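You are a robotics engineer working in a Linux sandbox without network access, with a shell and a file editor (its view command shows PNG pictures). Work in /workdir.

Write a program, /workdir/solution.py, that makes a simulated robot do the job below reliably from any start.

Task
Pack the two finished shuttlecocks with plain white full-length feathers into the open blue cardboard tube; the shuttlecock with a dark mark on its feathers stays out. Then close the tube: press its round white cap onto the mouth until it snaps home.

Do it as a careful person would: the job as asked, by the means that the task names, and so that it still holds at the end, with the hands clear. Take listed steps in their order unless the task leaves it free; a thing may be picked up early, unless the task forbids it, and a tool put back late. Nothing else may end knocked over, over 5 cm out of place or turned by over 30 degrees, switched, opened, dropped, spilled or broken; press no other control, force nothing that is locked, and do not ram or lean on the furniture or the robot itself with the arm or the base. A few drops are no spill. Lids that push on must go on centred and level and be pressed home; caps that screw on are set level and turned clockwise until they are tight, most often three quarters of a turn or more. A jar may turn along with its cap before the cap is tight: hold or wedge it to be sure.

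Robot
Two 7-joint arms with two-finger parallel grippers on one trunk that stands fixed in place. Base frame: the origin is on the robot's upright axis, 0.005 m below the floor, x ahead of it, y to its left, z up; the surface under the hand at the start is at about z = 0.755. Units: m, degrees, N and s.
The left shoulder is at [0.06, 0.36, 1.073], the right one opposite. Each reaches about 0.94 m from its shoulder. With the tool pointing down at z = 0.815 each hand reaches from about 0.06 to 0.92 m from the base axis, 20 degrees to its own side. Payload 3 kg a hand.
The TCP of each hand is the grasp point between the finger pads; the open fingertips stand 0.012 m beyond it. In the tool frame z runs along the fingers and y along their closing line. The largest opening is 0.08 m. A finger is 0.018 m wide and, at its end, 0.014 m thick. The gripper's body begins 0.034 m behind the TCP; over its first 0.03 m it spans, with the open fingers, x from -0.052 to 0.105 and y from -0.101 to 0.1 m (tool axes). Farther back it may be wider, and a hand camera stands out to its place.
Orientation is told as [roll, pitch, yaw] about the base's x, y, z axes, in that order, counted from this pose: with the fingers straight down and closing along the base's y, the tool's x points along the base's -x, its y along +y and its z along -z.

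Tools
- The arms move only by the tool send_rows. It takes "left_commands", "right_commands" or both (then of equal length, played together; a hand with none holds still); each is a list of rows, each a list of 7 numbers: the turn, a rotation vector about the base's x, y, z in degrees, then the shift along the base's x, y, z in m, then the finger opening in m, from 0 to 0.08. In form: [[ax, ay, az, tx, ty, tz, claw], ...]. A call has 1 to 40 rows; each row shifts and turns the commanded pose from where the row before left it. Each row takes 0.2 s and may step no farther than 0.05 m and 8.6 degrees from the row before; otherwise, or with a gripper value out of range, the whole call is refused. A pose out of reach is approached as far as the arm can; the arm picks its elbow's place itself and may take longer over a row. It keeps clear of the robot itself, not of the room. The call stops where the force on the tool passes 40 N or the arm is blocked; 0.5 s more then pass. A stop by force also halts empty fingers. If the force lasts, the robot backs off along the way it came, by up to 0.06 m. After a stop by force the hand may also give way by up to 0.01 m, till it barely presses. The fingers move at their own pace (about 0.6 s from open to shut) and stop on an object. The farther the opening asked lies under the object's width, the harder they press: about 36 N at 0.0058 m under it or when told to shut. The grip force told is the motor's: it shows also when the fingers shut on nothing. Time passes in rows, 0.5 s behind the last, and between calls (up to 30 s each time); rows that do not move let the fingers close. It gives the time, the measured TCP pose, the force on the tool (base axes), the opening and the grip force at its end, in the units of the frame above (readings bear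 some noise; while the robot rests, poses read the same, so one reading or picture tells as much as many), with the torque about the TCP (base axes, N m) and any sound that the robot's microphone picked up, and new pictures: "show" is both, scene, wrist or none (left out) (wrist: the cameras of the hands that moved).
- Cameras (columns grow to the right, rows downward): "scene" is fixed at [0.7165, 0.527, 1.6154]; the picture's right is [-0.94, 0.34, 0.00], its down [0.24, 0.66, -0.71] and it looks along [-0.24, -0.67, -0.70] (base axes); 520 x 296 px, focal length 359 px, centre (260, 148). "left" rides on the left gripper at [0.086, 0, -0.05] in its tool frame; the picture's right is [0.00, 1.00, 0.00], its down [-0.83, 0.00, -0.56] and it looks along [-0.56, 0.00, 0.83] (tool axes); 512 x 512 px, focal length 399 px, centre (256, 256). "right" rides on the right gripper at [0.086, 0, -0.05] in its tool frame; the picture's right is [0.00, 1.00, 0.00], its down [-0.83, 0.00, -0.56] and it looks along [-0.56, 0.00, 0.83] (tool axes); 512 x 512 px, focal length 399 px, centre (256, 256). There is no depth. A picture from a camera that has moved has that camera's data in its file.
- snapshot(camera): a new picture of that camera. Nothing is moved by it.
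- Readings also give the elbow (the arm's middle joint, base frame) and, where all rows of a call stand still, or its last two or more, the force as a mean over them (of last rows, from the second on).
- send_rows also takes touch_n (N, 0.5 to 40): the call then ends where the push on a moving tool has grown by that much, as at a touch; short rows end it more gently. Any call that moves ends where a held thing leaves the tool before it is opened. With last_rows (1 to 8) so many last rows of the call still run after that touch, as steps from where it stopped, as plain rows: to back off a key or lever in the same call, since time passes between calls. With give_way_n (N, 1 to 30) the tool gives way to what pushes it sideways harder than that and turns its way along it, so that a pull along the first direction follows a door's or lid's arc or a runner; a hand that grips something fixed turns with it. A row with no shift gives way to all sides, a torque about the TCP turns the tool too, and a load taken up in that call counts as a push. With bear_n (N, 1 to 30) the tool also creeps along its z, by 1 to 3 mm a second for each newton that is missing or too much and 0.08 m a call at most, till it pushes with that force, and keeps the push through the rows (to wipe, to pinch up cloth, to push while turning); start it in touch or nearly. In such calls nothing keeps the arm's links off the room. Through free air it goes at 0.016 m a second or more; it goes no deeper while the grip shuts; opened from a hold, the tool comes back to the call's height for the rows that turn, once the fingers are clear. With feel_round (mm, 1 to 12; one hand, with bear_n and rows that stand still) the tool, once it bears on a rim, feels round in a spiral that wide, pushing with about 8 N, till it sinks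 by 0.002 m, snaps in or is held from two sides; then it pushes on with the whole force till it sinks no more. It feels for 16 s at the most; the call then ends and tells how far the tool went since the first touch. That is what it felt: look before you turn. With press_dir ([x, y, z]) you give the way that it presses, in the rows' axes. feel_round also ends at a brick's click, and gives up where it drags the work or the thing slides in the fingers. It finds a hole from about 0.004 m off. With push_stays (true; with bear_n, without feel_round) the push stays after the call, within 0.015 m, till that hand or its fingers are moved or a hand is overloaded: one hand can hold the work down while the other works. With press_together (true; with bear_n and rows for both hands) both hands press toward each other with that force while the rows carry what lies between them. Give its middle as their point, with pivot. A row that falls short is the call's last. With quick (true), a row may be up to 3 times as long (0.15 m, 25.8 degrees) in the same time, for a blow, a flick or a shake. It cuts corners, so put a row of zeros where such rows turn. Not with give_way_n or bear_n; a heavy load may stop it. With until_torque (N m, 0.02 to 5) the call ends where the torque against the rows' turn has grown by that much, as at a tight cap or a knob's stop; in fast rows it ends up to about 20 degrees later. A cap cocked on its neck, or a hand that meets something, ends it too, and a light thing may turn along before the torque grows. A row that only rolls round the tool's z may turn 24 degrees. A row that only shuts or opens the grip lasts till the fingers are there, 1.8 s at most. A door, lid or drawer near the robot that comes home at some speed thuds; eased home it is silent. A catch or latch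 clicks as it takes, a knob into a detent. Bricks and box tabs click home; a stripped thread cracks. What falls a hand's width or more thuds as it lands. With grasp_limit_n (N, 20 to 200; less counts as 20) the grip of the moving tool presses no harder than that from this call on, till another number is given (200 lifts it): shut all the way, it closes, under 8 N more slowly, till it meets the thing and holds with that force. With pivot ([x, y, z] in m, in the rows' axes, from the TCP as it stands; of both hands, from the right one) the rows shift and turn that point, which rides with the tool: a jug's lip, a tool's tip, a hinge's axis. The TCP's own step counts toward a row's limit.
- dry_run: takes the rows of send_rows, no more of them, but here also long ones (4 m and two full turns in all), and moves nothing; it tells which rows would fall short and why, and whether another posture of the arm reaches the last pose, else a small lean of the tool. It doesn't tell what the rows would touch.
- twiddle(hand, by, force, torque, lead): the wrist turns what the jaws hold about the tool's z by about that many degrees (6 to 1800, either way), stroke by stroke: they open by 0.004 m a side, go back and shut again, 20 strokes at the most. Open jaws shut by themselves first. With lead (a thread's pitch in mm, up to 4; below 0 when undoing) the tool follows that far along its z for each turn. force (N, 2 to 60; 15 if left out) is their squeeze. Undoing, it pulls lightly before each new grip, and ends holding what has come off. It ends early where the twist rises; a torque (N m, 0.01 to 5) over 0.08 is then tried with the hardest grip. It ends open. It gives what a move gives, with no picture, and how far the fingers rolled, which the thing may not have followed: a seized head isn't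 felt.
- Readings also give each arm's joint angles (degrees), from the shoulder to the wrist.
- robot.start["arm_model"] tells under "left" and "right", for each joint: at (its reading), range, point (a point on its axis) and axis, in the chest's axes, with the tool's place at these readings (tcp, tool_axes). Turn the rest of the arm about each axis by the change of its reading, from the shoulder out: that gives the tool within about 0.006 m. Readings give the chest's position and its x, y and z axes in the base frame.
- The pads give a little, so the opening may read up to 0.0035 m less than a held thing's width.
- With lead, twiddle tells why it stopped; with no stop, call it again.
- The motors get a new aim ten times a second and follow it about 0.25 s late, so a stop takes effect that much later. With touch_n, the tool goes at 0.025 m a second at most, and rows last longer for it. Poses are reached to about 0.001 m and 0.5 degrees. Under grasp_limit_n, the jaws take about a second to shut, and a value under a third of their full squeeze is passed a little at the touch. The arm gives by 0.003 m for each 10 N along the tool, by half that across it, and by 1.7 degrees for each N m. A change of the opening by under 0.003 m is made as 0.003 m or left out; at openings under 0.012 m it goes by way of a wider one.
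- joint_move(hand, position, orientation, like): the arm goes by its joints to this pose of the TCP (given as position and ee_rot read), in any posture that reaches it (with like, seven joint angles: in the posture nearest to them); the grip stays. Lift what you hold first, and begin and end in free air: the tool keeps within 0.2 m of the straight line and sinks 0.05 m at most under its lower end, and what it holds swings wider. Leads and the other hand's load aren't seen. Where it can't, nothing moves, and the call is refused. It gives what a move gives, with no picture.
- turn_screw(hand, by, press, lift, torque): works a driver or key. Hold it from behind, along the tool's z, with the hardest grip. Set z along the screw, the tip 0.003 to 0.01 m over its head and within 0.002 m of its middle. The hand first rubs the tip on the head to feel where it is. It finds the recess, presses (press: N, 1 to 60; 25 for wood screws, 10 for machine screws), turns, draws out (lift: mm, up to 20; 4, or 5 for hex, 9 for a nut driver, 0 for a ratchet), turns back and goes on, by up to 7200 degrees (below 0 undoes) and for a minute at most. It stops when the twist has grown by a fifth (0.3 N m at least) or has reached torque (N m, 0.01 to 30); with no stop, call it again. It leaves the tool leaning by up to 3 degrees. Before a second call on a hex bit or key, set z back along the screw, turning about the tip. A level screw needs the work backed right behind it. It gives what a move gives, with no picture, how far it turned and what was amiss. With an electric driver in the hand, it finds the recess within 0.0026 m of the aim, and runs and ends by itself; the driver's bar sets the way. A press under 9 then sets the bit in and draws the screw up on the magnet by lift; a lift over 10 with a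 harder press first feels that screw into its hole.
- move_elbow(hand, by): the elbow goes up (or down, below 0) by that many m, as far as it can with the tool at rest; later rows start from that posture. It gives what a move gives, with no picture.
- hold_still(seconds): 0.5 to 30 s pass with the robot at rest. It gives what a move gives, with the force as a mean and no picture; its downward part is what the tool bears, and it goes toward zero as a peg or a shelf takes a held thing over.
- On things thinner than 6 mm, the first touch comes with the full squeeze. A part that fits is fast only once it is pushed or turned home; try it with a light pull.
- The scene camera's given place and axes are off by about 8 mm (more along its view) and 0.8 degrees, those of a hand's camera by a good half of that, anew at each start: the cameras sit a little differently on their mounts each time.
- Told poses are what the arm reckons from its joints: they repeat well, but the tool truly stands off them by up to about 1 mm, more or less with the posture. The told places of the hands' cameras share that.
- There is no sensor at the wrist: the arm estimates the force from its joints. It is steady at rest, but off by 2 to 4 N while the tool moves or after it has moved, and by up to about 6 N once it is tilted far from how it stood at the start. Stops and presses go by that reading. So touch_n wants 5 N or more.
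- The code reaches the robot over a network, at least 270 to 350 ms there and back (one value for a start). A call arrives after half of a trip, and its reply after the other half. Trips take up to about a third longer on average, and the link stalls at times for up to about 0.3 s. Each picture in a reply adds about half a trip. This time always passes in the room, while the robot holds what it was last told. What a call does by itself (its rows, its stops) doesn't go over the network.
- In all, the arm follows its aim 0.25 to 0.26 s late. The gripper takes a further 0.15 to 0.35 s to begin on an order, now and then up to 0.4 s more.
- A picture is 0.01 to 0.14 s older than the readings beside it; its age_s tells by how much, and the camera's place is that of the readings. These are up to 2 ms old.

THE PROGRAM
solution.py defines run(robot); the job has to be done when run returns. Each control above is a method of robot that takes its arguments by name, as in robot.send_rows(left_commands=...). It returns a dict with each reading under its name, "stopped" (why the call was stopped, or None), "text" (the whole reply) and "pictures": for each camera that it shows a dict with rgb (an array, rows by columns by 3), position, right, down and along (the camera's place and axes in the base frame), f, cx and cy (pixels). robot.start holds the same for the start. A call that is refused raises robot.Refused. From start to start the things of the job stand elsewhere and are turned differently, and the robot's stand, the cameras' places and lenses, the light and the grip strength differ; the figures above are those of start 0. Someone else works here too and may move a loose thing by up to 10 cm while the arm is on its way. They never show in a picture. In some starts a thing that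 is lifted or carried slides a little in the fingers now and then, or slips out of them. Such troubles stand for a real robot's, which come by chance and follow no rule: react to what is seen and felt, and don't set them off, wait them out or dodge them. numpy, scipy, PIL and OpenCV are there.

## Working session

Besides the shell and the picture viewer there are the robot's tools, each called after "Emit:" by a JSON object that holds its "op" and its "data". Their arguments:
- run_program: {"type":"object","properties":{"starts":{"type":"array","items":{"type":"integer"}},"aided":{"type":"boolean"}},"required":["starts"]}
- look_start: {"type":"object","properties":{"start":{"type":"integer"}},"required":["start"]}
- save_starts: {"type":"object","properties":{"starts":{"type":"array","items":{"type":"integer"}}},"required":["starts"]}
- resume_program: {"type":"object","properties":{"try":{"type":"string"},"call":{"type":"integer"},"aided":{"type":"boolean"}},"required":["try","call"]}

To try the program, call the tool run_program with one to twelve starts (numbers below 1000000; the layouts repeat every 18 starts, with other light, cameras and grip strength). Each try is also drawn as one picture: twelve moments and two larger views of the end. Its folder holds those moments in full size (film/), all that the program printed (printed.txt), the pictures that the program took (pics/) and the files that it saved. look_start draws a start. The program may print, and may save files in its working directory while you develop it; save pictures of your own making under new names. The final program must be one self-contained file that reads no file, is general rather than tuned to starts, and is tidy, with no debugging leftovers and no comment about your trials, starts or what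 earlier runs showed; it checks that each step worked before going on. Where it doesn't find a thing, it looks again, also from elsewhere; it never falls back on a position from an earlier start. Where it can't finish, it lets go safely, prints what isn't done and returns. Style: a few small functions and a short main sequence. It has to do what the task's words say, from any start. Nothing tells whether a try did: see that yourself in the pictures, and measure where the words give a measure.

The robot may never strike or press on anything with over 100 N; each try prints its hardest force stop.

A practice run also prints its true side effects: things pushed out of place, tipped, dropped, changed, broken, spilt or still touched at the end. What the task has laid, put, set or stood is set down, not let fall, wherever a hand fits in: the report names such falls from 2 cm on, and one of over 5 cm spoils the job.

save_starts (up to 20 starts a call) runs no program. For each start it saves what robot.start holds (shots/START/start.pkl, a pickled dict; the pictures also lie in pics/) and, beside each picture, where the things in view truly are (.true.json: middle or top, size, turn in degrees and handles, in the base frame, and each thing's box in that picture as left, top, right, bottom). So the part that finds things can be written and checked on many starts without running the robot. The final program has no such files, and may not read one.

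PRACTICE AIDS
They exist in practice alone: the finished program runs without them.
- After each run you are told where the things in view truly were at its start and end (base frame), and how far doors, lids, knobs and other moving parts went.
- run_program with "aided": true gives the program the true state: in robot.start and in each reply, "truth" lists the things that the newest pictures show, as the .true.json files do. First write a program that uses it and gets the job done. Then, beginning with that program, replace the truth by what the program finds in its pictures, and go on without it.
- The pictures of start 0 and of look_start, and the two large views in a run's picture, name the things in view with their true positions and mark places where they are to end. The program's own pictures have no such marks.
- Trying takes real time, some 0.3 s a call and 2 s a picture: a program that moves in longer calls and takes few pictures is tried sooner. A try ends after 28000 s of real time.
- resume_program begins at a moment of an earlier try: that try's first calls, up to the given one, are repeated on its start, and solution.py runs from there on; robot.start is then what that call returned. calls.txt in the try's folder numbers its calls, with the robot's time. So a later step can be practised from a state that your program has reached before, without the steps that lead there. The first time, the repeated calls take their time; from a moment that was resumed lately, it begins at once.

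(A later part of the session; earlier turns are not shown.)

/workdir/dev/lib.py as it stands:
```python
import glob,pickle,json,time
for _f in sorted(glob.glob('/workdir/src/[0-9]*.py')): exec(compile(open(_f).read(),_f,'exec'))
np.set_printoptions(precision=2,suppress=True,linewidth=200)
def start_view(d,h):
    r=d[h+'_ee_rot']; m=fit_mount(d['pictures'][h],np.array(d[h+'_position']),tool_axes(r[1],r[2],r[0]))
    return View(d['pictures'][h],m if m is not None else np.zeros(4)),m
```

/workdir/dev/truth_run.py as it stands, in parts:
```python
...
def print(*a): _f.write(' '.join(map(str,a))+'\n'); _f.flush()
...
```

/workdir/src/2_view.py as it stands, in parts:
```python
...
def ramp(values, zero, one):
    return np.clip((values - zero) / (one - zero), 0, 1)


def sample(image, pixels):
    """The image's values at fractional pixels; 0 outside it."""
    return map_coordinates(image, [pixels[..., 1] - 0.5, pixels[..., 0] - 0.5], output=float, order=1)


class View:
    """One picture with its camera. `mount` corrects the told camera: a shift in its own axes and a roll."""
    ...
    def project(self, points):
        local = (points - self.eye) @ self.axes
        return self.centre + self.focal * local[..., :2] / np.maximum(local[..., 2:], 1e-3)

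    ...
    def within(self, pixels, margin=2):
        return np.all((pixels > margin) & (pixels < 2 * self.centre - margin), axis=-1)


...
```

```bash
cd /workdir && cat dev/a.py; echo ------; cat dev/b.py; cat runs/016_start3/log.txt | cut -c1-260; nproc; free -g
```

```text
from lib import *
for s in range(18):
    d=pickle.load(open(f'shots/{s}/start.pkl','rb'))
    tr=json.load(open(f'shots/{s}/pics/000_left.true.json'))['things']
    T=[np.array([*t['centre'][:2],t['foot_top_z'][1]]) for t in tr if t['name']=='shuttlecock tube'][0]
    o=[s]
    for h in ('left','right'):
        v,m=start_view(d,h); t0=time.time(); t=find_tube(v)
        o+=[h,m is not None,None if t is None else (t-T)*1e3]
    print(*o)
res=pickle.load(open('dev/ba.pkl','rb'))
for f in sorted(glob.glob('runs/013_*/calib.pkl'))[2:]:
    T0,out=pickle.load(open(f,'rb'))
    for h in ('left','right'):
        ms=[]
        for o in out:
            if o[0]==h:
                r=o[1][h+'_ee_rot']; ms.append(fit_mount(o[3],np.array(o[1][h+'_position']),tool_axes(r[1],r[2],r[0])))
        g=np.array([m for m in ms if m is not None]); m=np.median(g,0); print(len(g),m*1e3,g.std(0)*1e3)
        e=[find_tube(View(o[3],m)) for o in out if o[0]==h]
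        print(*[None if x is None else ((x-T0)*1e3-res[f,h,0][8:11]).round(1) for x in e])
------
from lib import *
rows=[]
def cands(v,bench):
    for p in white_spots(v,bench):
        ms=[match(v,g,.025) for g in guesses_at(v,p,bench)]
        best={k:match(v,max((m for m in ms if m.kind==k),key=lambda m:m.score),.005) for k in ('cap','standing','lying')}
        yield best
for f in sorted(glob.glob('runs/013_*/calib.pkl'))[2:]:
    T0,out=pickle.load(open(f,'rb')); d=pickle.load(open('shots/%s/start.pkl'%f[14],'rb'))
    for k,o in enumerate(out):
        if k%11 not in (2,3,9): continue
        v=View(o[3],start_view(d,o[0])[1]); t0=time.time()
        for b in cands(v,T0[2]-.23):
            w=max(b.values(),key=lambda m:m.score)
            if w.score>.45: print(f[14],k,w.kind,(w.top*1e3).round(),np.array([m.score for m in b.values()]),np.array(details(v,w)))
    print(time.time()-t0)
survey left [0.4698 0.2197 1.22  ] 0.08 [('cock', [0.483, 0.223, 0.79], 0), ('tube', [0.656, -0.078, 0.862], 0), ('cock', [0.496, 0.063, 0.79], 0)]
survey right [ 0.4699 -0.179   1.2203] 0.08 [('cock', [0.483, 0.223, 0.79], 0), ('tube', [0.656, -0.078, 0.862], 0), ('cock', [0.496, 0.063, 0.79], 0)]
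plan (np.float64(0.11191266799643185), 'right', 0, np.float64(24.041628755249448), np.float64(15.329230520054129))
near right [0.4831 0.2222 0.8867] 0.08 [('cock', [0.483, 0.223, 0.79], 0), ('tube', [0.656, -0.078, 0.862], 0), ('cock', [0.496, 0.063, 0.79], 0), (' cap', [0.516, -0.124, 0.754], 0)]
over right [ 0.6558 -0.0783  1.0769] 0.0643 [('cock', [0.656, -0.078, 1.039], 0), ('tube', [0.656, -0.078, 0.862], 0), ('cock', [0.496, 0.063, 0.79], 0), (' cap', [0.516, -0.124, 0.754], 0)]
24.2 ['heard: thud']
after right [ 0.6562 -0.0782  1.046 ] 0.08 [('cock', [0.648, -0.082, 0.793], 15), ('tube', [0.657, -0.078, 0.862], 0), ('cock', [0.496, 0.063, 0.79], 0), (' cap', [0.516, -0.124, 0.754], 0)]
plan (np.float64(0.07824384681206487), 'left', 0, np.float64(-14.253426737728098), np.float64(-16.260078246665003))
near left [0.4953 0.0622 0.8878] 0.08 [('cock', [0.648, -0.082, 0.793], 15), ('tube', [0.657, -0.078, 0.862], 0), ('cock', [0.496, 0.063, 0.79], 0), (' cap', [0.516, -0.124, 0.754], 0)]
over left [ 0.6578 -0.0789  1.0767] 0.0666 [('cock', [0.648, -0.082, 0.793], 15), ('tube', [0.657, -0.078, 0.862], 0), ('cock', [0.659, -0.079, 1.039], 0), (' cap', [0.516, -0.124, 0.754], 0)]
after left [ 0.6562 -0.0778  1.0458] 0.08 [('cock', [0.646, -0.083, 0.793], 18), ('tube', [0.657, -0.078, 0.862], 0), ('cock', [0.65, -0.082, 0.818], 13), (' cap', [0.516, -0.124, 0.754], 0)]
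plan (np.float64(0.04541268735100973), 'right', 0, np.float64(17.37345639838243), np.float64(15.29210737144695))
capnear right [ 0.5152 -0.1239  0.8418] 0.08 [('cock', [0.646, -0.083, 0.793], 18), ('tube', [0.657, -0.078, 0.862], 0), ('cock', [0.65, -0.082, 0.818], 13), (' cap', [0.516, -0.124, 0.754], 0)]
64.5 ["stopped in row 11 (right hand): the force on the tool changed by as much as was asked; the commanded pose now lies on the row's line, as far along as "]
touch 0.012499999999999983
capheld right [ 0.5156 -0.1248  0.7609] 0.0786 [('cock', [0.646, -0.083, 0.793], 18), ('tube', [0.657, -0.078, 0.862], 0), ('cock', [0.65, -0.082, 0.818], 13), (' cap', [0.516, -0.125, 0.754], 0)]
capover right [ 0.6577 -0.0773  1.0275] 0.0781 [('cock', [0.646, -0.083, 0.793], 18), ('tube', [0.657, -0.078, 0.862], 0), ('cock', [0.65, -0.082, 0.818], 13), (' cap', [0.658, -0.077, 1.02], 0)]
caphover right [ 0.6559 -0.0787  0.9937] 0.0781 [('cock', [0.646, -0.083, 0.793], 18), ('tube', [0.657, -0.078, 0.862], 0), ('cock', [0.65, -0.082, 0.818], 13), (' cap', [0.656, -0.079, 0.987], 0)]
captouch right [ 0.6565 -0.0785  0.9815] 0.0781 [('cock', [0.646, -0.084, 0.792], 18), ('tube', [0.657, -0.078, 0.862], 0), ('cock', [0.65, -0.082, 0.818], 12), (' cap', [0.657, -0.078, 0.974], 0)]
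90.2 ['heard: snap', "stopped in row 21 (right hand): the force on the tool changed by as much as was asked; the commanded pose now lies on the row's line, as far along as "]
end right [ 0.656  -0.0792  1.0417] 0.0301 [('cock', [0.647, -0.083, 0.793], 18), ('tube', [0.657, -0.078, 0.862], 0), ('cock', [0.65, -0.082, 0.818], 12), (' cap', [0.657, -0.078, 0.973], 0)]
2
               total        used        free      shared  buff/cache   available
Mem:               3           0           3           0           0           3
Swap:              0           0           0
```

```bash
cd /workdir && cat > dev/show.py <<'EOF'
import sys
exec(open('/workdir/dev/lib.py').read())
out,cols,size,tags=sys.argv[1],int(sys.argv[2]),int(sys.argv[3]),sys.argv[4].split(',')
ims=[]
for d in sys.argv[5:]:
    for v in pickle.load(open(d+'/views.pkl','rb')):
        if v['tag'] in tags or tags==['all']:
            im=cv2.resize(np.ascontiguousarray(np.asarray(v['pic']['rgb'],np.uint8)[...,::-1]),(size,size),interpolation=cv2.INTER_AREA if size<512 else cv2.INTER_CUBIC)
            cv2.putText(im,d.split('_')[-1]+' '+v['tag']+' '+v['side'],(3,12),0,.4,(0,0,255),1); ims.append(im)
o=np.zeros((size*((len(ims)+cols-1)//cols),size*cols,3),np.uint8)
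for k,i in enumerate(ims): o[k//cols*size:(k//cols+1)*size,k%cols*size:(k%cols+1)*size]=i
cv2.imwrite(out,o)
EOF
python3 dev/show.py dev/m.png 5 300 all runs/016_start3
```

```text
(no output)
```

View /workdir/dev/m.png

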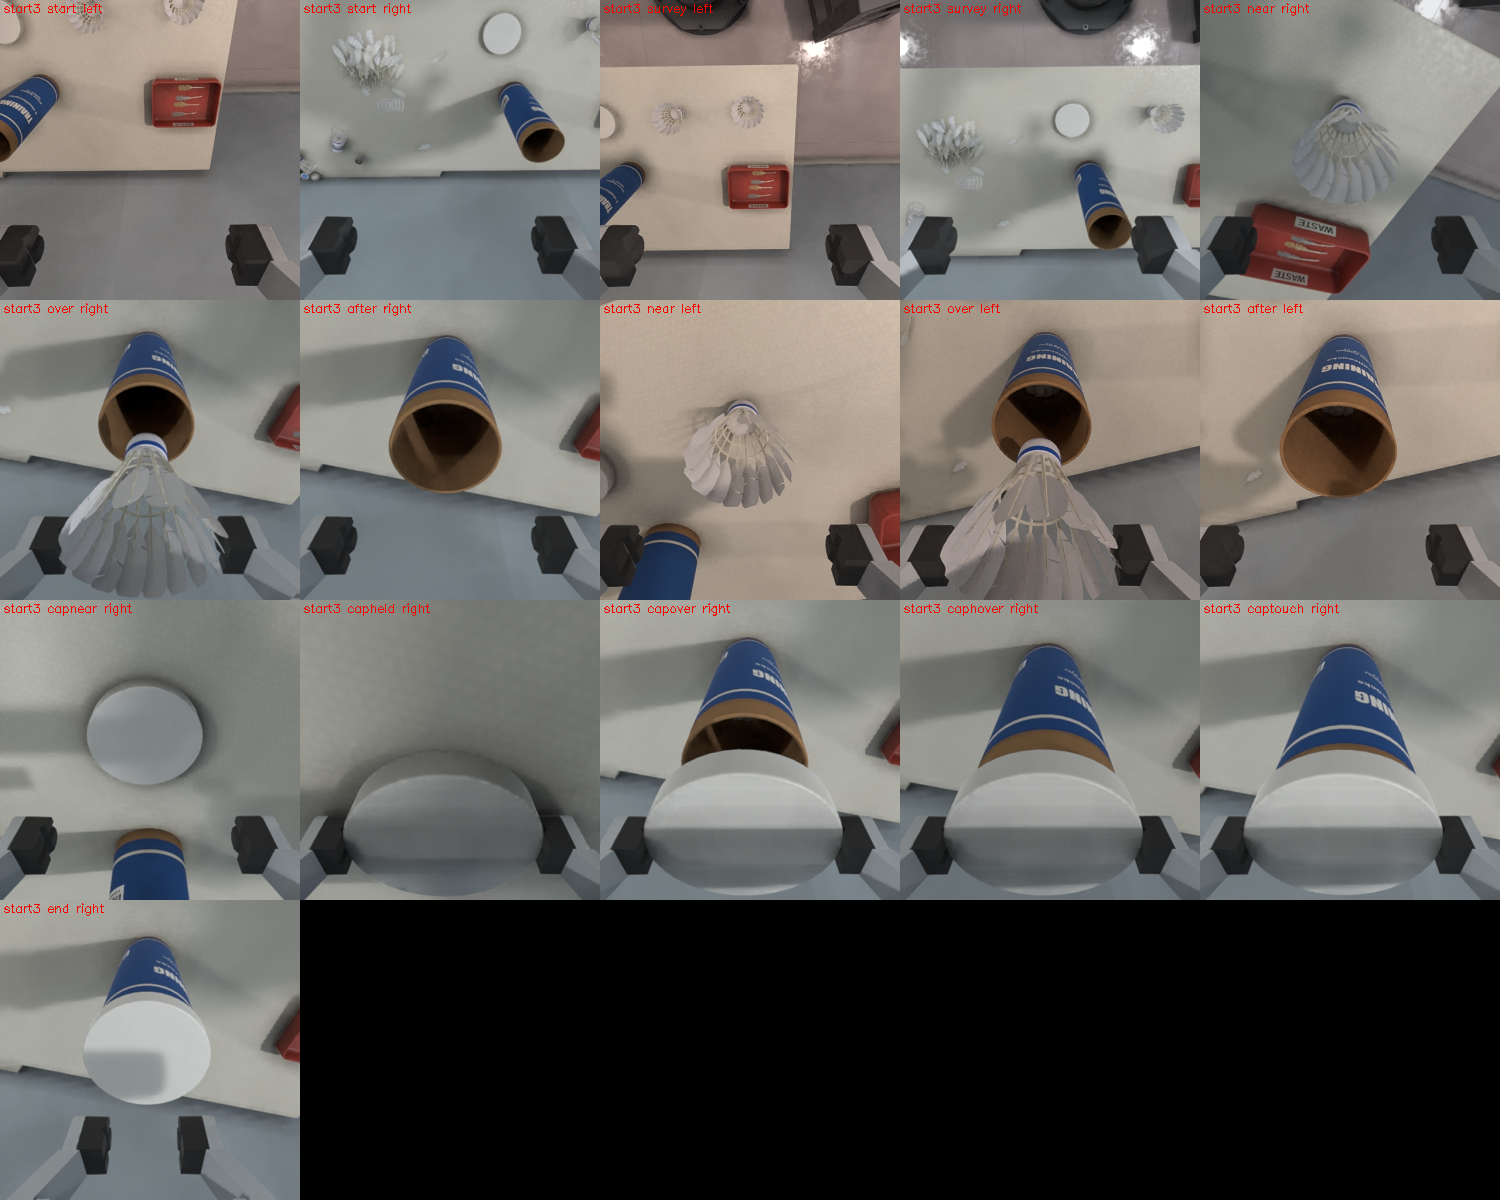

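```bash
cd /workdir && python3 dev/show.py dev/m.png 8 240 survey runs/015_* runs/016_*
```

```text
(no output)
```

View /workdir/dev/m.png

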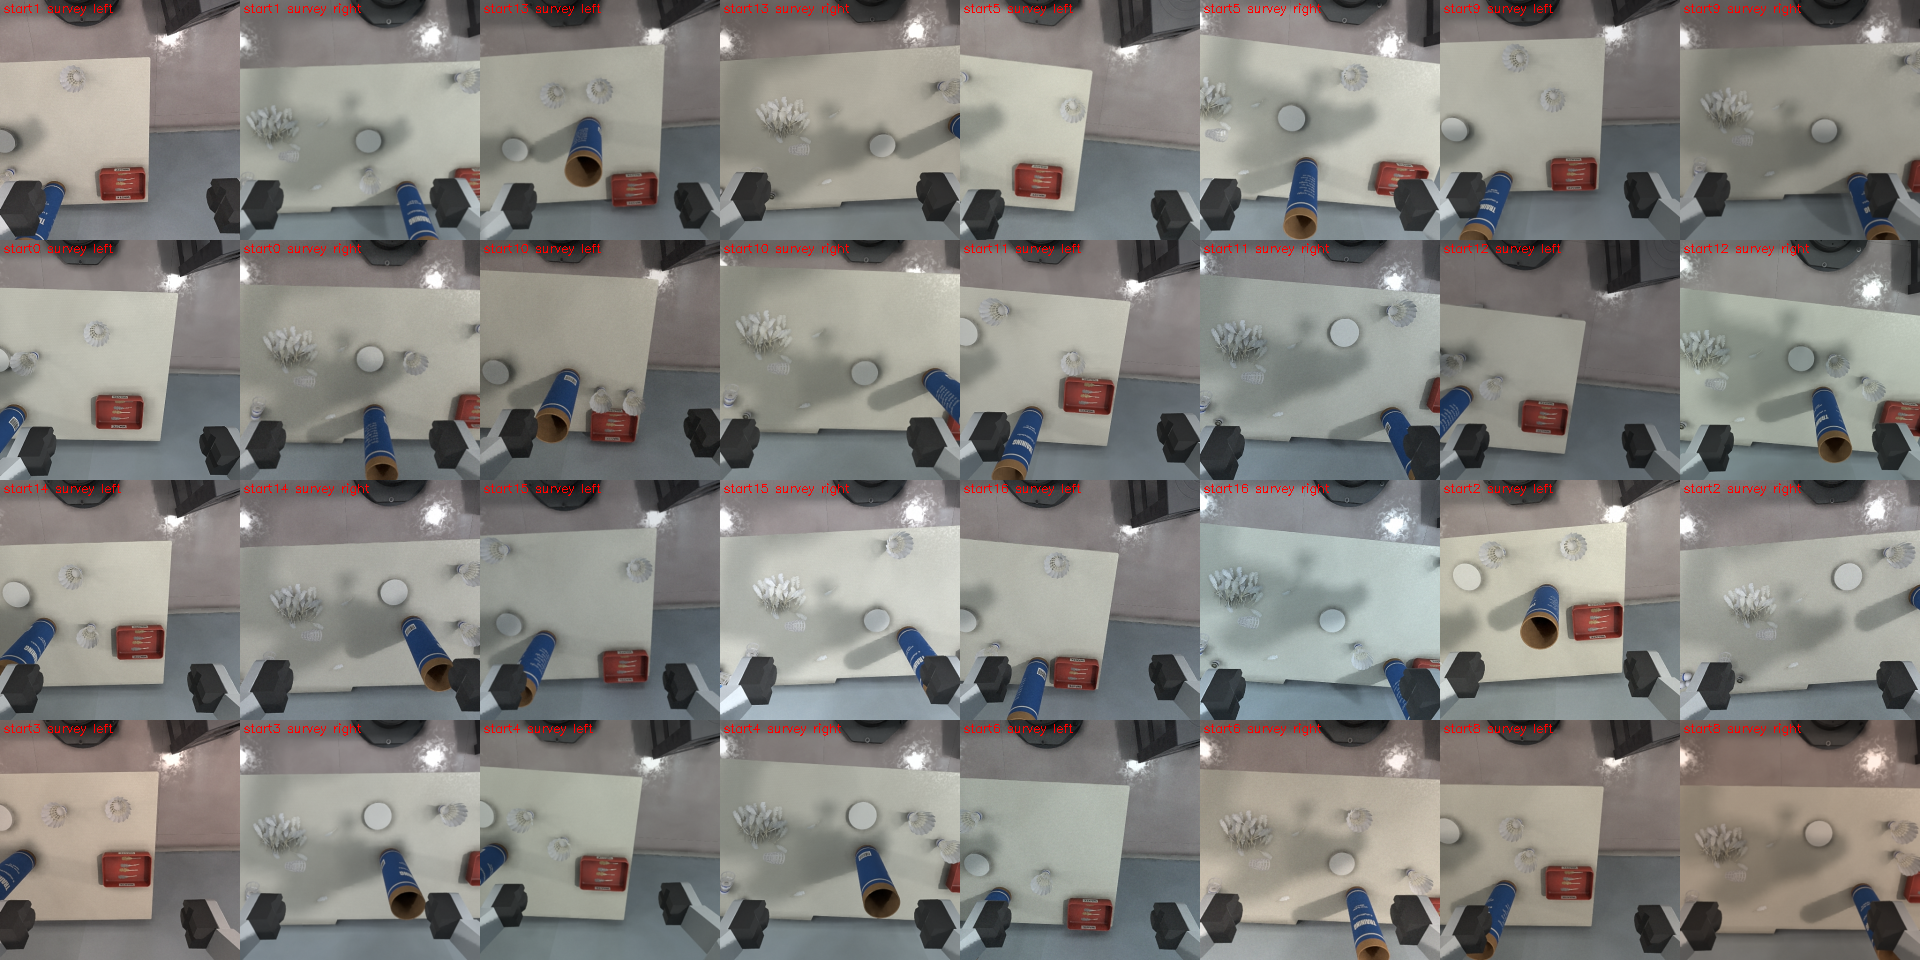

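```bash
cd /workdir && cat >> dev/lib.py <<'EOF'
def runs(pat=('runs/015_*','runs/016_*')):
    for p in pat:
        for d in sorted(glob.glob('/workdir/'+p)):
            try: yield d.split('start')[-1],pickle.load(open(d+'/views.pkl','rb'))
            except FileNotFoundError: pass
def sheet(ims,cols,out='/workdir/dev/m.png'):
    H,W=ims[0].shape[:2]; o=np.zeros((H*((len(ims)+cols-1)//cols),W*cols,3),np.uint8)
    for k,i in enumerate(ims): o[k//cols*H:(k//cols+1)*H,k%cols*W:(k%cols+1)*W]=i
    cv2.imwrite(out,o)
def bgr(v): return np.ascontiguousarray(v.rgb.astype(np.uint8)[...,::-1])
def small(im,s,txt=''):
    im=cv2.resize(im,(s,s),interpolation=cv2.INTER_AREA); cv2.putText(im,txt,(3,12),0,.4,(0,0,255),1); return im
EOF
cat > dev/c.py <<'EOF'
from lib import *
ims=[]
for s,L in runs():
    ref={}
    for o in L:
        if o['tag']=='survey':
            v=View(o['pic']); x,y=np.meshgrid(np.arange(.5,.7,.005),np.arange(-.2,.2,.005)); px=v.project(np.stack([x,y,x*0+.75],-1)); px=px[v.within(px)]
            ref[o['side']]=np.median(sample(v.coolness,px))
        if o['tag'] in('near','capnear'):
            v=View(o['pic']); t=v.coolness-ref[o['side']]
            ims.append(small(cv2.applyColorMap((ramp(t,-.04,.2)*255).astype(np.uint8),cv2.COLORMAP_TURBO),210,s))
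sheet(ims,9)
EOF
python3 dev/c.py
```

```text
(no output)
```

View /workdir/dev/m.png

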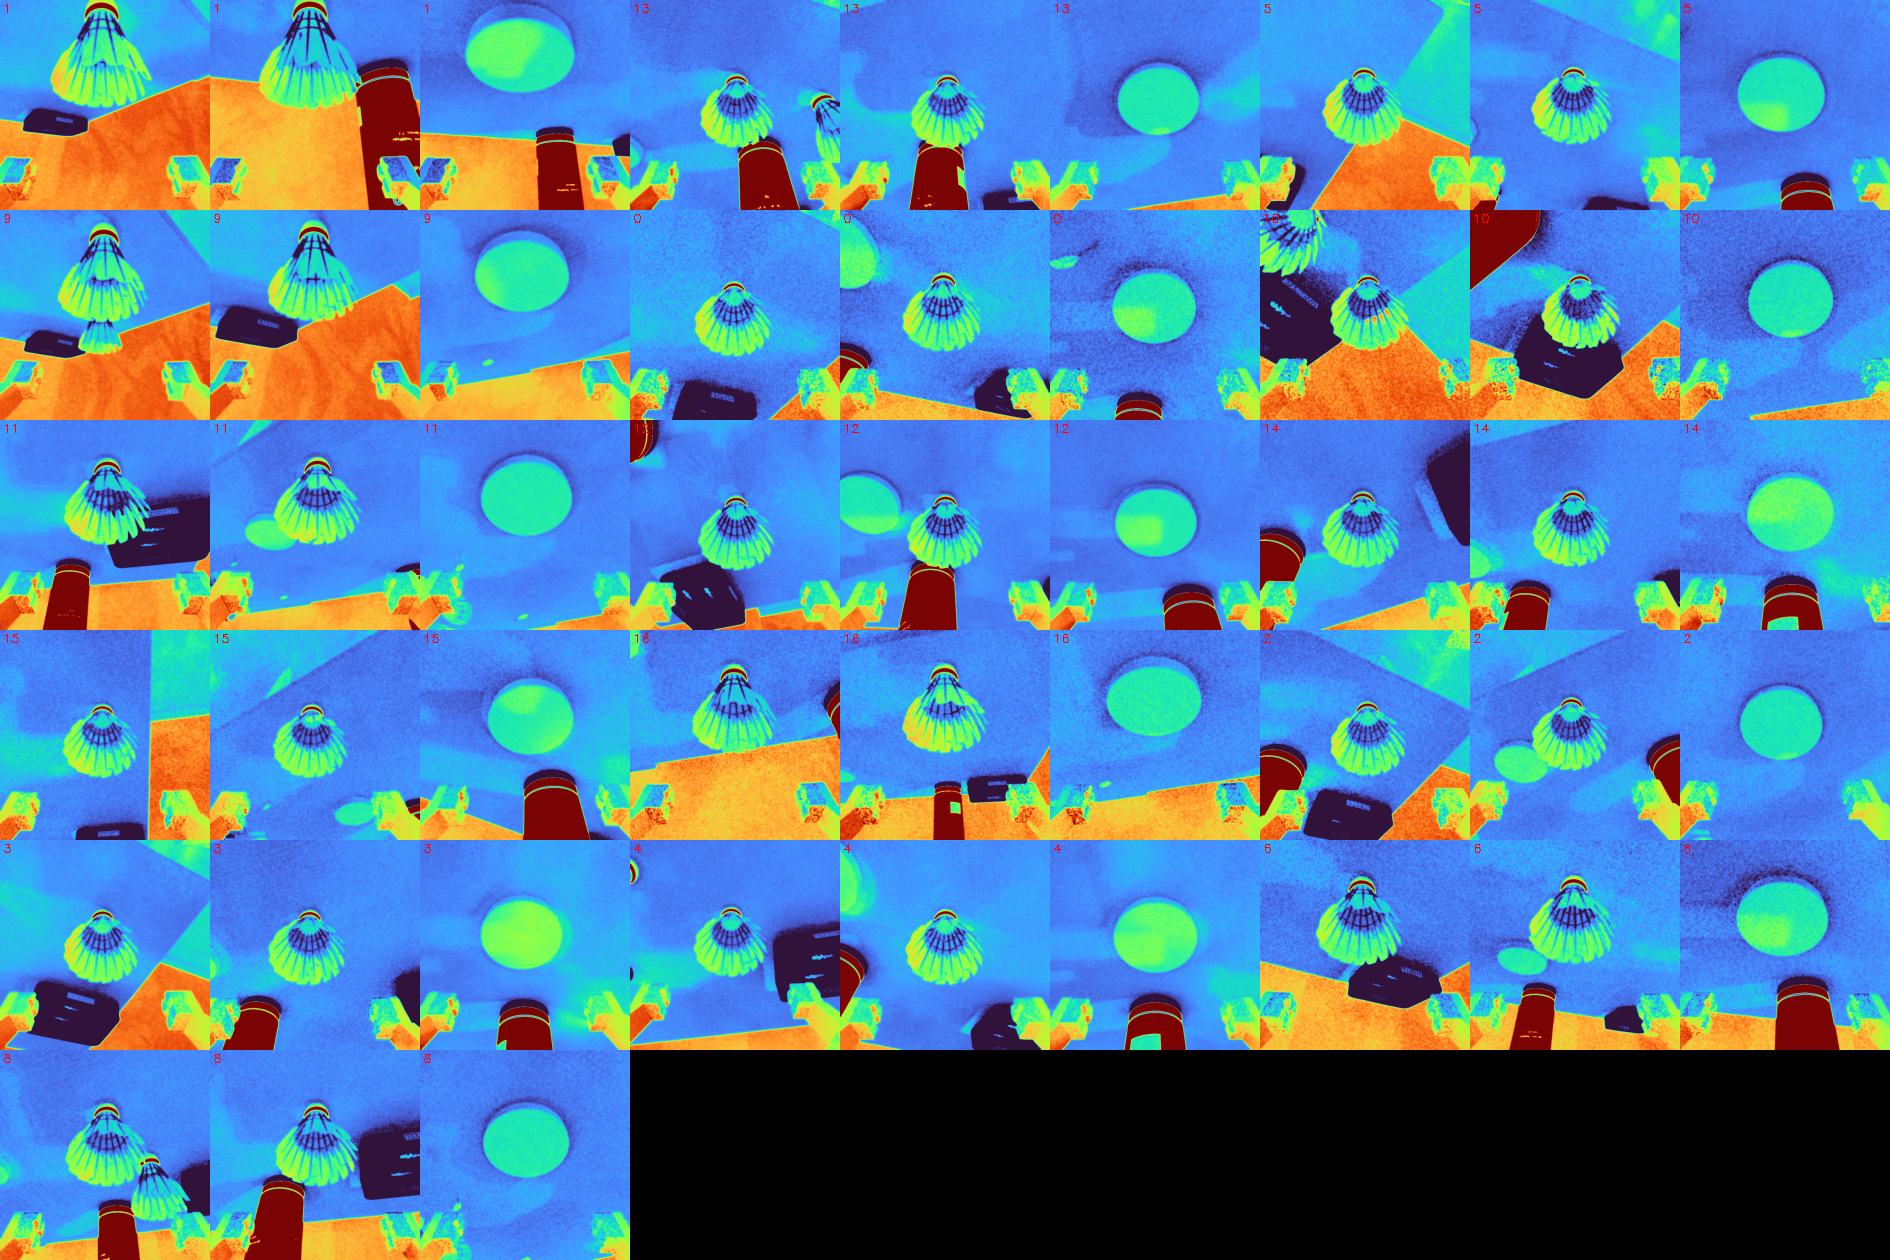

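Emit:
{"op": "run_program", "data": {"starts": [101,102,103,104,105,106,107,108,109,110,111,112], "aided": true}}

```text
start 101: the program ran to its end; ended at 85 s after 48 calls; force stops 0; side effects: none; picture: runs/017_start101/film.png
truly, at the start (base frame, m): shuttlecock middle [0.575, 0.201, 0.783], turned -56.0 degrees; shuttlecock tube middle [0.792, 0.06, 0.856], turned -125.0 degrees; shuttlecock middle [0.446, 0.012, 0.783], turned 171.0 degrees; feather middle [0.543, -0.252, 0.743], turned -58.0 degrees; feather middle [0.546, -0.362, 0.749], turned 117.0 degrees
truly, at the end (base frame, m): shuttlecock tube middle [0.793, 0.06, 0.856], turned -125.0 degrees; tube cap middle [0.793, 0.06, 0.967], turned -70.0 degrees; spoilt feather middle [0.736, 0.246, 0.747], turned -91.0 degrees; spoilt feather middle [0.713, 0.252, 0.747], turned -94.0 degrees; waste tray middle [0.704, 0.245, 0.758], turned -94.0 degrees; spoilt feather middle [0.696, 0.257, 0.747], turned -91.0 degrees; spoilt feather middle [0.672, 0.263, 0.747], turned -94.0 degrees

start 102: the program ran to its end; ended at 94 s after 58 calls; force stops 0; side effects: none; picture: runs/017_start102/film.png
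truly, at the start (base frame, m): shuttlecock middle [0.648, 0.025, 0.784], turned 66.0 degrees; shuttlecock tube middle [0.71, -0.107, 0.857], turned -30.0 degrees; shuttlecock middle [0.573, -0.08, 0.784], turned 63.0 degrees
truly, at the end (base frame, m): shuttlecock middle [0.711, -0.106, 0.788], turned 1.0 degrees; shuttlecock tube middle [0.711, -0.106, 0.857], turned -30.0 degrees; shuttlecock middle [0.71, -0.107, 0.813], turned 76.0 degrees; tube cap middle [0.711, -0.106, 0.968], turned -95.0 degrees; waste tray middle [0.786, 0.169, 0.759], turned -97.0 degrees; spoilt feather middle [0.795, 0.175, 0.748], turned -97.0 degrees; spoilt feather middle [0.779, 0.181, 0.748], turned -94.0 degrees; spoilt feather middle [0.818, 0.168, 0.748], turned -94.0 degrees; spoilt feather middle [0.755, 0.188, 0.748], turned -97.0 degrees

start 103: the program ran to its end; ended at 82 s after 48 calls; force stops 0; side effects: none; picture: runs/017_start103/film.png
truly, at the start (base frame, m): shuttlecock middle [0.489, 0.102, 0.783], turned -60.0 degrees; shuttlecock tube middle [0.606, 0.185, 0.856], turned 69.0 degrees; shuttlecock middle [0.477, 0.217, 0.783], turned 160.0 degrees
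truly, at the end (base frame, m): shuttlecock tube middle [0.606, 0.185, 0.856], turned 69.0 degrees; tube cap middle [0.606, 0.185, 0.967], turned -82.0 degrees; spoilt feather middle [0.787, 0.344, 0.747], turned -86.0 degrees; spoilt feather middle [0.812, 0.342, 0.747], turned -83.0 degrees; waste tray middle [0.821, 0.332, 0.758], turned -86.0 degrees; spoilt feather middle [0.829, 0.339, 0.747], turned -86.0 degrees; spoilt feather middle [0.853, 0.337, 0.747], turned -83.0 degrees

start 104: the program ran to its end; ended at 98 s after 53 calls; force stops 0; side effects: none; picture: runs/017_start104/film.png
truly, at the start (base frame, m): shuttlecock middle [0.676, 0.133, 0.788], turned 141.0 degrees; shuttlecock tube middle [0.685, -0.02, 0.86], turned -164.0 degrees; shuttlecock middle [0.5, 0.101, 0.788], turned -84.0 degrees
truly, at the end (base frame, m): shuttlecock tube middle [0.686, -0.02, 0.86], turned -164.0 degrees; shuttlecock middle [0.678, -0.02, 0.816], turned -65.0 degrees; tube cap middle [0.686, -0.02, 0.972], turned -98.0 degrees; feather middle [0.845, -0.276, 0.748], turned 114.0 degrees; waste tray middle [0.728, 0.288, 0.763], turned -88.0 degrees; spoilt feather middle [0.736, 0.295, 0.752], turned -88.0 degrees; feather middle [0.612, -0.332, 0.753], turned 123.0 degrees; spoilt feather middle [0.76, 0.292, 0.752], turned -85.0 degrees; feather middle [0.637, -0.335, 0.749], turned 137.0 degrees

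start 105: the program ran to its end; ended at 96 s after 48 calls; force stops 0; side effects: none; picture: runs/017_start105/film.png
truly, at the start (base frame, m): shuttlecock middle [0.476, 0.322, 0.801], turned 48.0 degrees; shuttlecock tube middle [0.724, 0.038, 0.874], turned -17.0 degrees; shuttlecock middle [0.428, -0.041, 0.801], turned -55.0 degrees
truly, at the end (base frame, m): shuttlecock tube middle [0.725, 0.039, 0.874], turned -17.0 degrees; shuttlecock middle [0.725, 0.037, 0.83], turned -34.0 degrees; tube cap middle [0.725, 0.039, 0.985], turned -112.0 degrees; spoilt feather middle [0.783, 0.321, 0.765], turned -88.0 degrees; waste tray middle [0.817, 0.307, 0.776], turned -88.0 degrees; spoilt feather middle [0.808, 0.318, 0.765], turned -85.0 degrees; spoilt feather middle [0.825, 0.314, 0.765], turned -88.0 degrees; spoilt feather middle [0.849, 0.311, 0.765], turned -85.0 degrees; feather middle [0.812, -0.261, 0.761], turned 115.0 degrees

start 106: the program ran to its end; ended at 85 s after 48 calls; force stops 0; side effects: none; picture: runs/017_start106/film.png
truly, at the start (base frame, m): shuttlecock middle [0.75, -0.057, 0.794], turned -13.0 degrees; shuttlecock tube middle [0.84, 0.075, 0.866], turned 97.0 degrees; shuttlecock middle [0.472, 0.165, 0.794], turned 120.0 degrees
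truly, at the end (base frame, m): shuttlecock tube middle [0.84, 0.075, 0.866], turned 97.0 degrees; tube cap middle [0.84, 0.075, 0.978], turned -84.0 degrees; waste tray middle [0.859, 0.209, 0.769], turned -95.0 degrees; spoilt feather middle [0.892, 0.209, 0.758], turned -92.0 degrees

start 107: the program ran to its end; ended at 84 s after 48 calls; force stops 0; side effects: none; picture: runs/017_start107/film.png
truly, at the start (base frame, m): shuttlecock middle [0.527, -0.013, 0.8], turned -154.0 degrees; shuttlecock tube middle [0.731, -0.256, 0.873], turned 157.0 degrees; shuttlecock middle [0.64, 0.005, 0.8], turned -137.0 degrees
truly, at the end (base frame, m): shuttlecock middle [0.732, -0.257, 0.804], turned -160.0 degrees; shuttlecock tube middle [0.732, -0.256, 0.873], turned 157.0 degrees; shuttlecock middle [0.733, -0.258, 0.829], turned -127.0 degrees; tube cap middle [0.732, -0.256, 0.984], turned -97.0 degrees; feather middle [0.797, -0.427, 0.76], turned 107.0 degrees; stalk frame middle [0.651, -0.47, 0.777], turned 88.0 degrees; stalk frame middle [0.651, -0.479, 0.775], turned 88.0 degrees; stalk frame middle [0.651, -0.489, 0.773], turned 88.0 degrees; feather middle [0.587, -0.449, 0.76], turned 136.0 degrees; feather middle [0.558, -0.454, 0.765], turned 116.0 degrees; feather middle [0.543, -0.504, 0.775], turned 152.0 degrees; waste tray middle [0.8, 0.081, 0.775], turned -95.0 degrees; spoilt feather middle [0.81, 0.087, 0.764], turned -95.0 degrees; spoilt feather middle [0.833, 0.081, 0.764], turned -92.0 degrees; spoilt feather middle [0.793, 0.093, 0.764], turned -92.0 degrees; spoilt feather middle [0.769, 0.099, 0.764], turned -95.0 degrees

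start 108: the program ran to its end; ended at 90 s after 53 calls; force stops 0; side effects: none; picture: runs/017_start108/film.png
truly, at the start (base frame, m): shuttlecock middle [0.488, 0.162, 0.783], turned -38.0 degrees; shuttlecock tube middle [0.775, -0.131, 0.855], turned 76.0 degrees; shuttlecock middle [0.567, -0.033, 0.783], turned -56.0 degrees
truly, at the end (base frame, m): shuttlecock middle [0.776, -0.134, 0.787], turned -48.0 degrees; shuttlecock tube middle [0.776, -0.131, 0.855], turned 76.0 degrees; shuttlecock middle [0.776, -0.133, 0.812], turned -57.0 degrees; tube cap middle [0.776, -0.131, 0.966], turned -96.0 degrees; feather middle [0.788, -0.29, 0.743], turned 111.0 degrees; stalk frame middle [0.646, -0.342, 0.76], turned 92.0 degrees; spoilt feather middle [0.79, 0.22, 0.747], turned -88.0 degrees; spoilt feather middle [0.766, 0.224, 0.747], turned -91.0 degrees; waste tray middle [0.757, 0.218, 0.758], turned -91.0 degrees; spoilt feather middle [0.75, 0.229, 0.747], turned -88.0 degrees; spoilt feather middle [0.725, 0.233, 0.747], turned -91.0 degrees

start 109: the program ran to its end; ended at 108 s after 68 calls; force stops 0; side effects: none; picture: runs/017_start109/film.png
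truly, at the start (base frame, m): shuttlecock middle [0.463, 0.105, 0.784], turned 24.0 degrees; shuttlecock tube middle [0.857, -0.013, 0.857], turned -84.0 degrees; shuttlecock middle [0.772, -0.146, 0.784], turned 131.0 degrees
truly, at the end (base frame, m): shuttlecock middle [0.858, -0.015, 0.788], turned 6.0 degrees; shuttlecock tube middle [0.857, -0.013, 0.857], turned -84.0 degrees; shuttlecock middle [0.858, -0.014, 0.813], turned 146.0 degrees; tube cap middle [0.857, -0.013, 0.968], turned -84.0 degrees; spoilt feather middle [0.853, 0.229, 0.748], turned -85.0 degrees; spoilt feather middle [0.829, 0.232, 0.748], turned -88.0 degrees; waste tray middle [0.82, 0.225, 0.759], turned -88.0 degrees; spoilt feather middle [0.812, 0.236, 0.748], turned -85.0 degrees; spoilt feather middle [0.787, 0.239, 0.748], turned -88.0 degrees

start 110: the program ran to its end; ended at 91 s after 48 calls; force stops 0; side effects: none; picture: runs/017_start110/film.png
truly, at the start (base frame, m): shuttlecock middle [0.43, 0.256, 0.797], turned 131.0 degrees; shuttlecock tube middle [0.578, 0.183, 0.869], turned -19.0 degrees; shuttlecock middle [0.448, 0.06, 0.797], turned 173.0 degrees
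truly, at the end (base frame, m): shuttlecock tube middle [0.579, 0.183, 0.869], turned -19.0 degrees; tube cap middle [0.579, 0.183, 0.981], turned -69.0 degrees; spoilt feather middle [0.624, 0.349, 0.761], turned -86.0 degrees; waste tray middle [0.658, 0.336, 0.772], turned -86.0 degrees; spoilt feather middle [0.649, 0.347, 0.761], turned -83.0 degrees; spoilt feather middle [0.666, 0.344, 0.761], turned -86.0 degrees; spoilt feather middle [0.69, 0.342, 0.761], turned -83.0 degrees

start 111: the program ran to its end; ended at 93 s after 48 calls; force stops 0; side effects: none; picture: runs/017_start111/film.png
truly, at the start (base frame, m): shuttlecock middle [0.483, 0.223, 0.802], turned -126.0 degrees; shuttlecock tube middle [0.656, -0.078, 0.874], turned -131.0 degrees; shuttlecock middle [0.496, 0.063, 0.802], turned -26.0 degrees
truly, at the end (base frame, m): shuttlecock tube middle [0.657, -0.078, 0.874], turned -131.0 degrees; shuttlecock middle [0.657, -0.082, 0.831], turned -30.0 degrees; tube cap middle [0.657, -0.078, 0.985], turned -92.0 degrees; feather middle [0.565, -0.262, 0.761], turned -54.0 degrees; feather middle [0.813, -0.319, 0.762], turned 113.0 degrees; feather middle [0.578, -0.371, 0.767], turned 122.0 degrees; waste tray middle [0.683, 0.247, 0.777], turned -90.0 degrees

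start 112: the program ran to its end; ended at 85 s after 48 calls; force stops 0; side effects: none; picture: runs/017_start112/film.png
truly, at the start (base frame, m): shuttlecock middle [0.598, 0.12, 0.788], turned 12.0 degrees; shuttlecock tube middle [0.644, -0.099, 0.86], turned 175.0 degrees; shuttlecock middle [0.517, 0.024, 0.788], turned -101.0 degrees
truly, at the end (base frame, m): shuttlecock middle [0.642, -0.101, 0.792], turned 12.0 degrees; shuttlecock tube middle [0.644, -0.099, 0.86], turned 175.0 degrees; tube cap middle [0.644, -0.099, 0.972], turned -88.0 degrees; feather middle [0.542, -0.258, 0.747], turned -58.0 degrees; feather middle [0.785, -0.331, 0.748], turned 109.0 degrees; waste tray middle [0.707, 0.242, 0.763], turned -94.0 degrees
```

```bash
cd /workdir && grep -c "snap" runs/017*/log.txt; grep -n "MOVED\|SETBACK\|left the" runs/017*/log.txt; cat > dev/c.py <<'EOF'
from lib import *
for s,L in runs(('runs/015_*','runs/016_*','runs/017_*')):
    out=[]
    for o in L:
        if o['tag'] in('over','capheld','capover'):
            t=min(o['truth'],key=lambda t:np.linalg.norm(t['centre']-o['tcp']))
            out.append(f"{((t['centre']-o['tcp'])*1e3).round().astype(int)} {t['tilt']} w{o['width']*1e3:.0f}")
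    print(s,*out,sep=' | ')
EOF
python3 dev/c.py
```

```text
runs/017_start101/log.txt:1
runs/017_start102/log.txt:1
runs/017_start103/log.txt:1
runs/017_start104/log.txt:1
runs/017_start105/log.txt:1
runs/017_start106/log.txt:1
runs/017_start107/log.txt:1
runs/017_start108/log.txt:1
runs/017_start109/log.txt:1
runs/017_start110/log.txt:1
runs/017_start111/log.txt:1
runs/017_start112/log.txt:1
1 | [  1   0 -38] 1 w66 | [  0   0 -38] 1 w66 | [  1   1 -10] 0 w78 | [  2   0 -10] 0 w78
13 | [  0   0 -38] 1 w66 | [  0   0 -38] 0 w67 | [ 1  0 -6] 0 w78 | [ 1 -1 -7] 1 w78
5 | [  1   1 -39] 1 w64 | [ -1   2 -37] 0 w66 | [ 0  2 -6] 0 w79 | [ 0  1 -7] 1 w79
9 | [  0   0 -38] 1 w67 | [  0  -1 -38] 0 w66 | [ 1  0 -8] 0 w79 | [ 0  1 -9] 0 w79
0 | [  1   1 -37] 2 w64 | [  0   1 -38] 1 w66 | [-1  0 -7] 0 w78 | [-1 -1 -7] 0 w78
10 | [  1  -1 -37] 1 w67 | [  0   0 -37] 1 w66 | [ 0  1 -7] 0 w78 | [ 1  0 -8] 1 w78
11 | [ -1   0 -38] 0 w66 | [ -1   0 -39] 0 w66 | [ 1  0 -8] 0 w79 | [ 1  1 -8] 0 w79
12 | [  0   1 -37] 1 w65 | [ -1   0 -37] 1 w65 | [ 1  0 -6] 0 w78 | [ 1  0 -7] 0 w78
14 | [  0   0 -37] 0 w67 | [ -1   1 -38] 1 w67 | [ 0  1 -6] 0 w79 | [ 1  1 -7] 0 w79
15 | [  0   2 -40] 4 w64 | [ -1  -3 -39] 4 w64 | [ 0  0 -7] 0 w78 | [  0   0 -11] 3 w78
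16 | [  1   0 -39] 1 w66 | [  0   0 -38] 0 w66 | [10 -6 -9] 0 w79 | [11 -4 -9] 1 w79
2 | [  1   1 -38] 1 w67 | [  0   0 -38] 1 w66 | [ 1  0 -7] 0 w79 | [ 1  0 -8] 0 w79
3 | [  0   0 -38] 0 w64 | [  1   0 -38] 0 w67 | [ 0  0 -7] 0 w79 | [ 0  0 -8] 0 w78
4 | [  1  -2 -38] 0 w66 | [  0   0 -38] 0 w66 | [ 0  0 -6] 0 w78 | [ 1  0 -7] 1 w78
6 | [  1   1 -38] 1 w65 | [  0   0 -38] 0 w66 | [ 0  1 -8] 0 w78 | [ 0  0 -9] 1 w78
8 | [ -1   0 -37] 0 w67 | [  1   0 -39] 1 w67 | [ 1 -1 -8] 0 w78 | [ 2  0 -8] 1 w78
101 | [ -1   0 -37] 0 w67 | [ -1   0 -38] 0 w66 | [ 0 -1 -8] 0 w78 | [ 0 -1 -8] 0 w78
102 | [  0  -1 -37] 0 w66 | [  0   0 -36] 0 w66 | [ 1  0 -7] 0 w78 | [ 1  0 -6] 0 w78
103 | [  0  -1 -38] 3 w67 | [  0   0 -38] 0 w66 | [ 0 -1 -7] 1 w78 | [ 1  0 -7] 0 w78
104 | [ -1   0 -38] 1 w64 | [  0   0 -37] 1 w65 | [ 0  1 -7] 0 w79 | [ 1  2 -7] 0 w79
105 | [ -1  -1 -38] 0 w66 | [  0   1 -39] 3 w64 | [ 1  1 -7] 0 w78 | [ 1  1 -7] 1 w78
106 | [  1   1 -38] 0 w66 | [  0   0 -37] 1 w67 | [ 1  0 -8] 0 w79 | [ 1  0 -9] 0 w79
107 | [  0   0 -37] 0 w66 | [ -2   1 -40] 4 w65 | [ 1  0 -6] 0 w78 | [ 0 -1 -7] 0 w78
108 | [ -1   0 -37] 1 w65 | [ -1  -1 -38] 0 w66 | [ 1  0 -7] 0 w78 | [ 1  0 -7] 0 w78
109 | [  0  -1 -37] 1 w66 | [  0   0 -38] 0 w66 | [ 0  0 -9] 0 w78 | [ 0  0 -9] 0 w78
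110 | [  1   0 -38] 1 w67 | [  1   0 -38] 1 w67 | [ 1 -1 -6] 0 w79 | [ 1  0 -8] 2 w79
111 | [  0   0 -37] 0 w64 | [  0   0 -39] 1 w66 | [ 0  1 -7] 0 w79 | [ 0  0 -7] 0 w79
112 | [ -1  -1 -38] 0 w64 | [ -1   1 -37] 2 w64 | [ 1 -1 -8] 0 w78 | [ 1  0 -8] 0 w78
```

```bash
cd /workdir && cat > dev/c.py <<'EOF'
from lib import *
ims=[]
for s,L in runs(('runs/015_*','runs/016_*','runs/017_*')):
    o=[o for o in L if o['tag']=='caphover'][0]
    ims.append(small(bgr(View(o['pic'])),270,s))
sheet(ims,7)
EOF
python3 dev/c.py
```

```text
(no output)
```

View /workdir/dev/m.png

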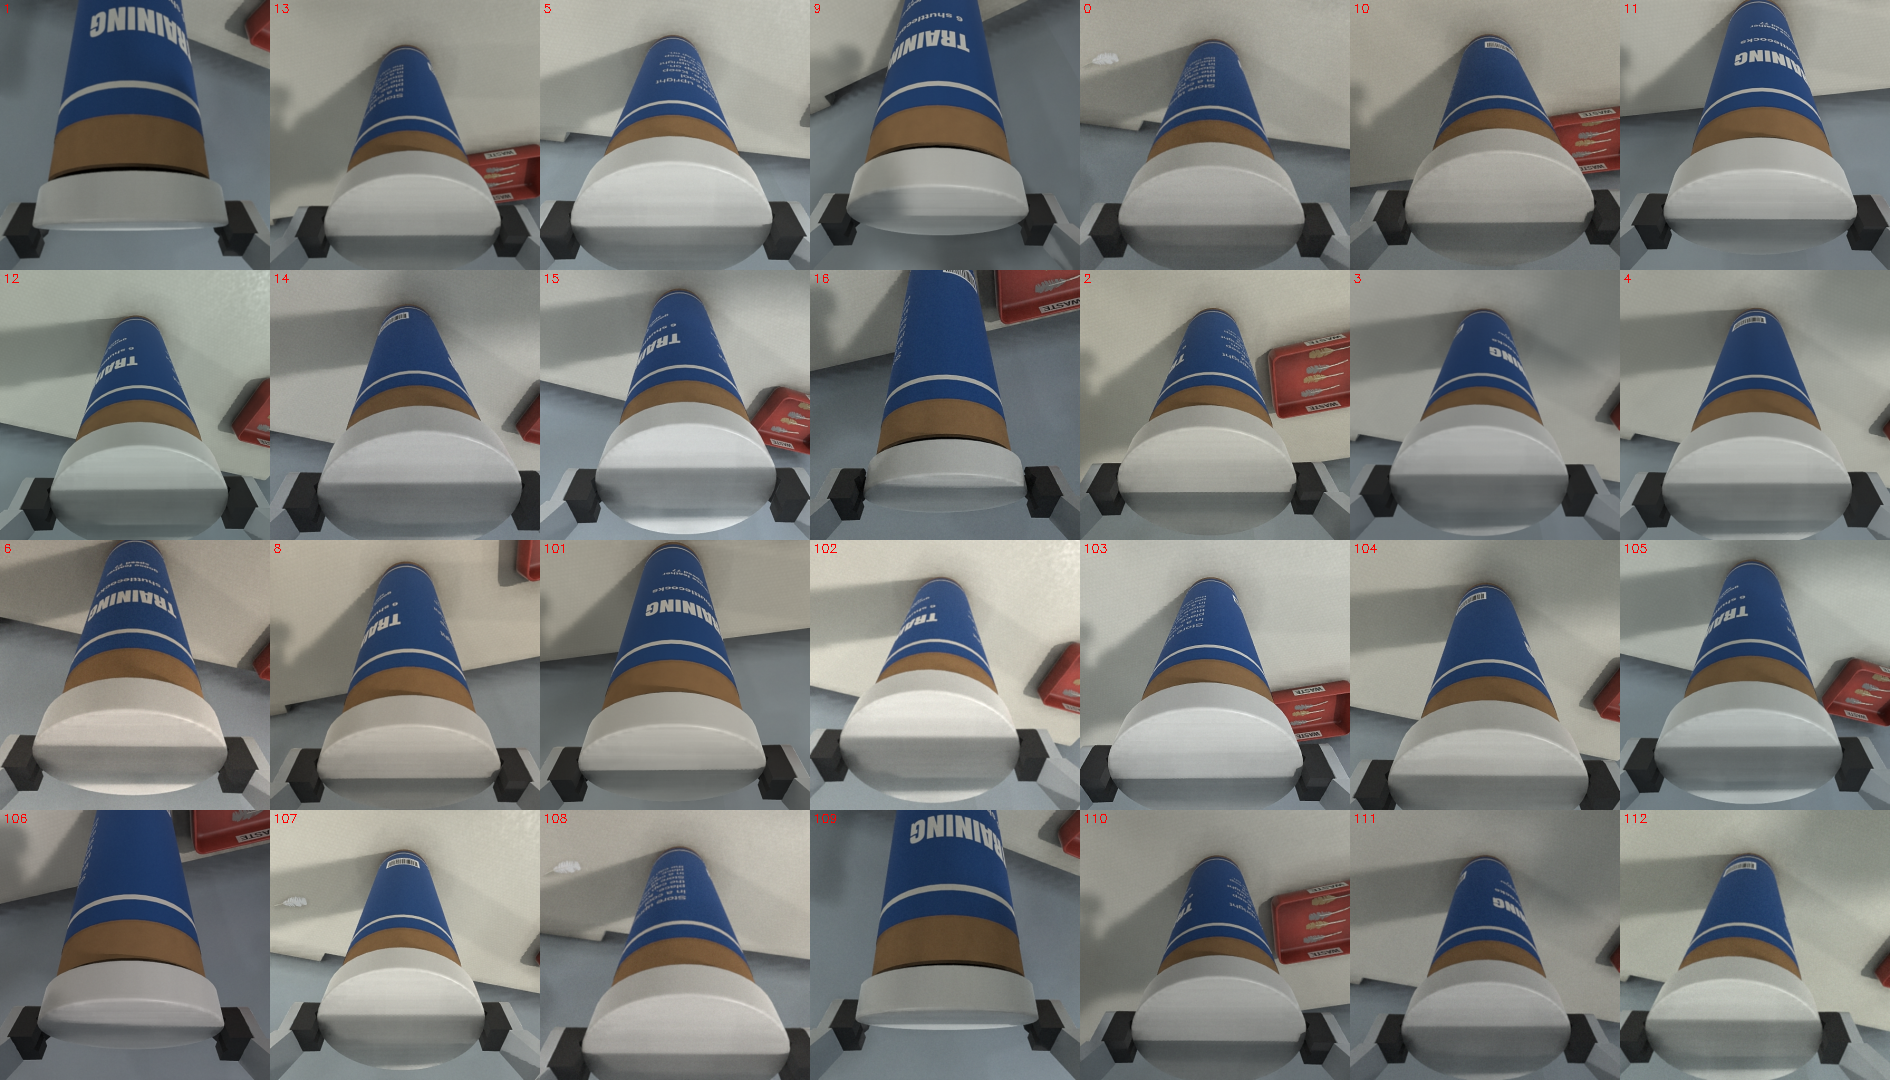

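```bash
cd /workdir && cat > dev/c.py <<'EOF'
from lib import *
ims=[]
for s,L in runs(('runs/015_start1','runs/016_start16','runs/016_start3','runs/017_start102')):
    o=[o for o in L if o['tag']=='caphover'][0]
    im=bgr(View(o['pic']))[190:]
    im=np.clip((im.astype(float)-40)*1.5,0,255).astype(np.uint8) if s!='102' else im
    ims.append(cv2.resize(im,None,fx=1.8,fy=1.8,interpolation=cv2.INTER_CUBIC))
sheet(ims,2)
EOF
python3 dev/c.py
```

```text
(no output)
```

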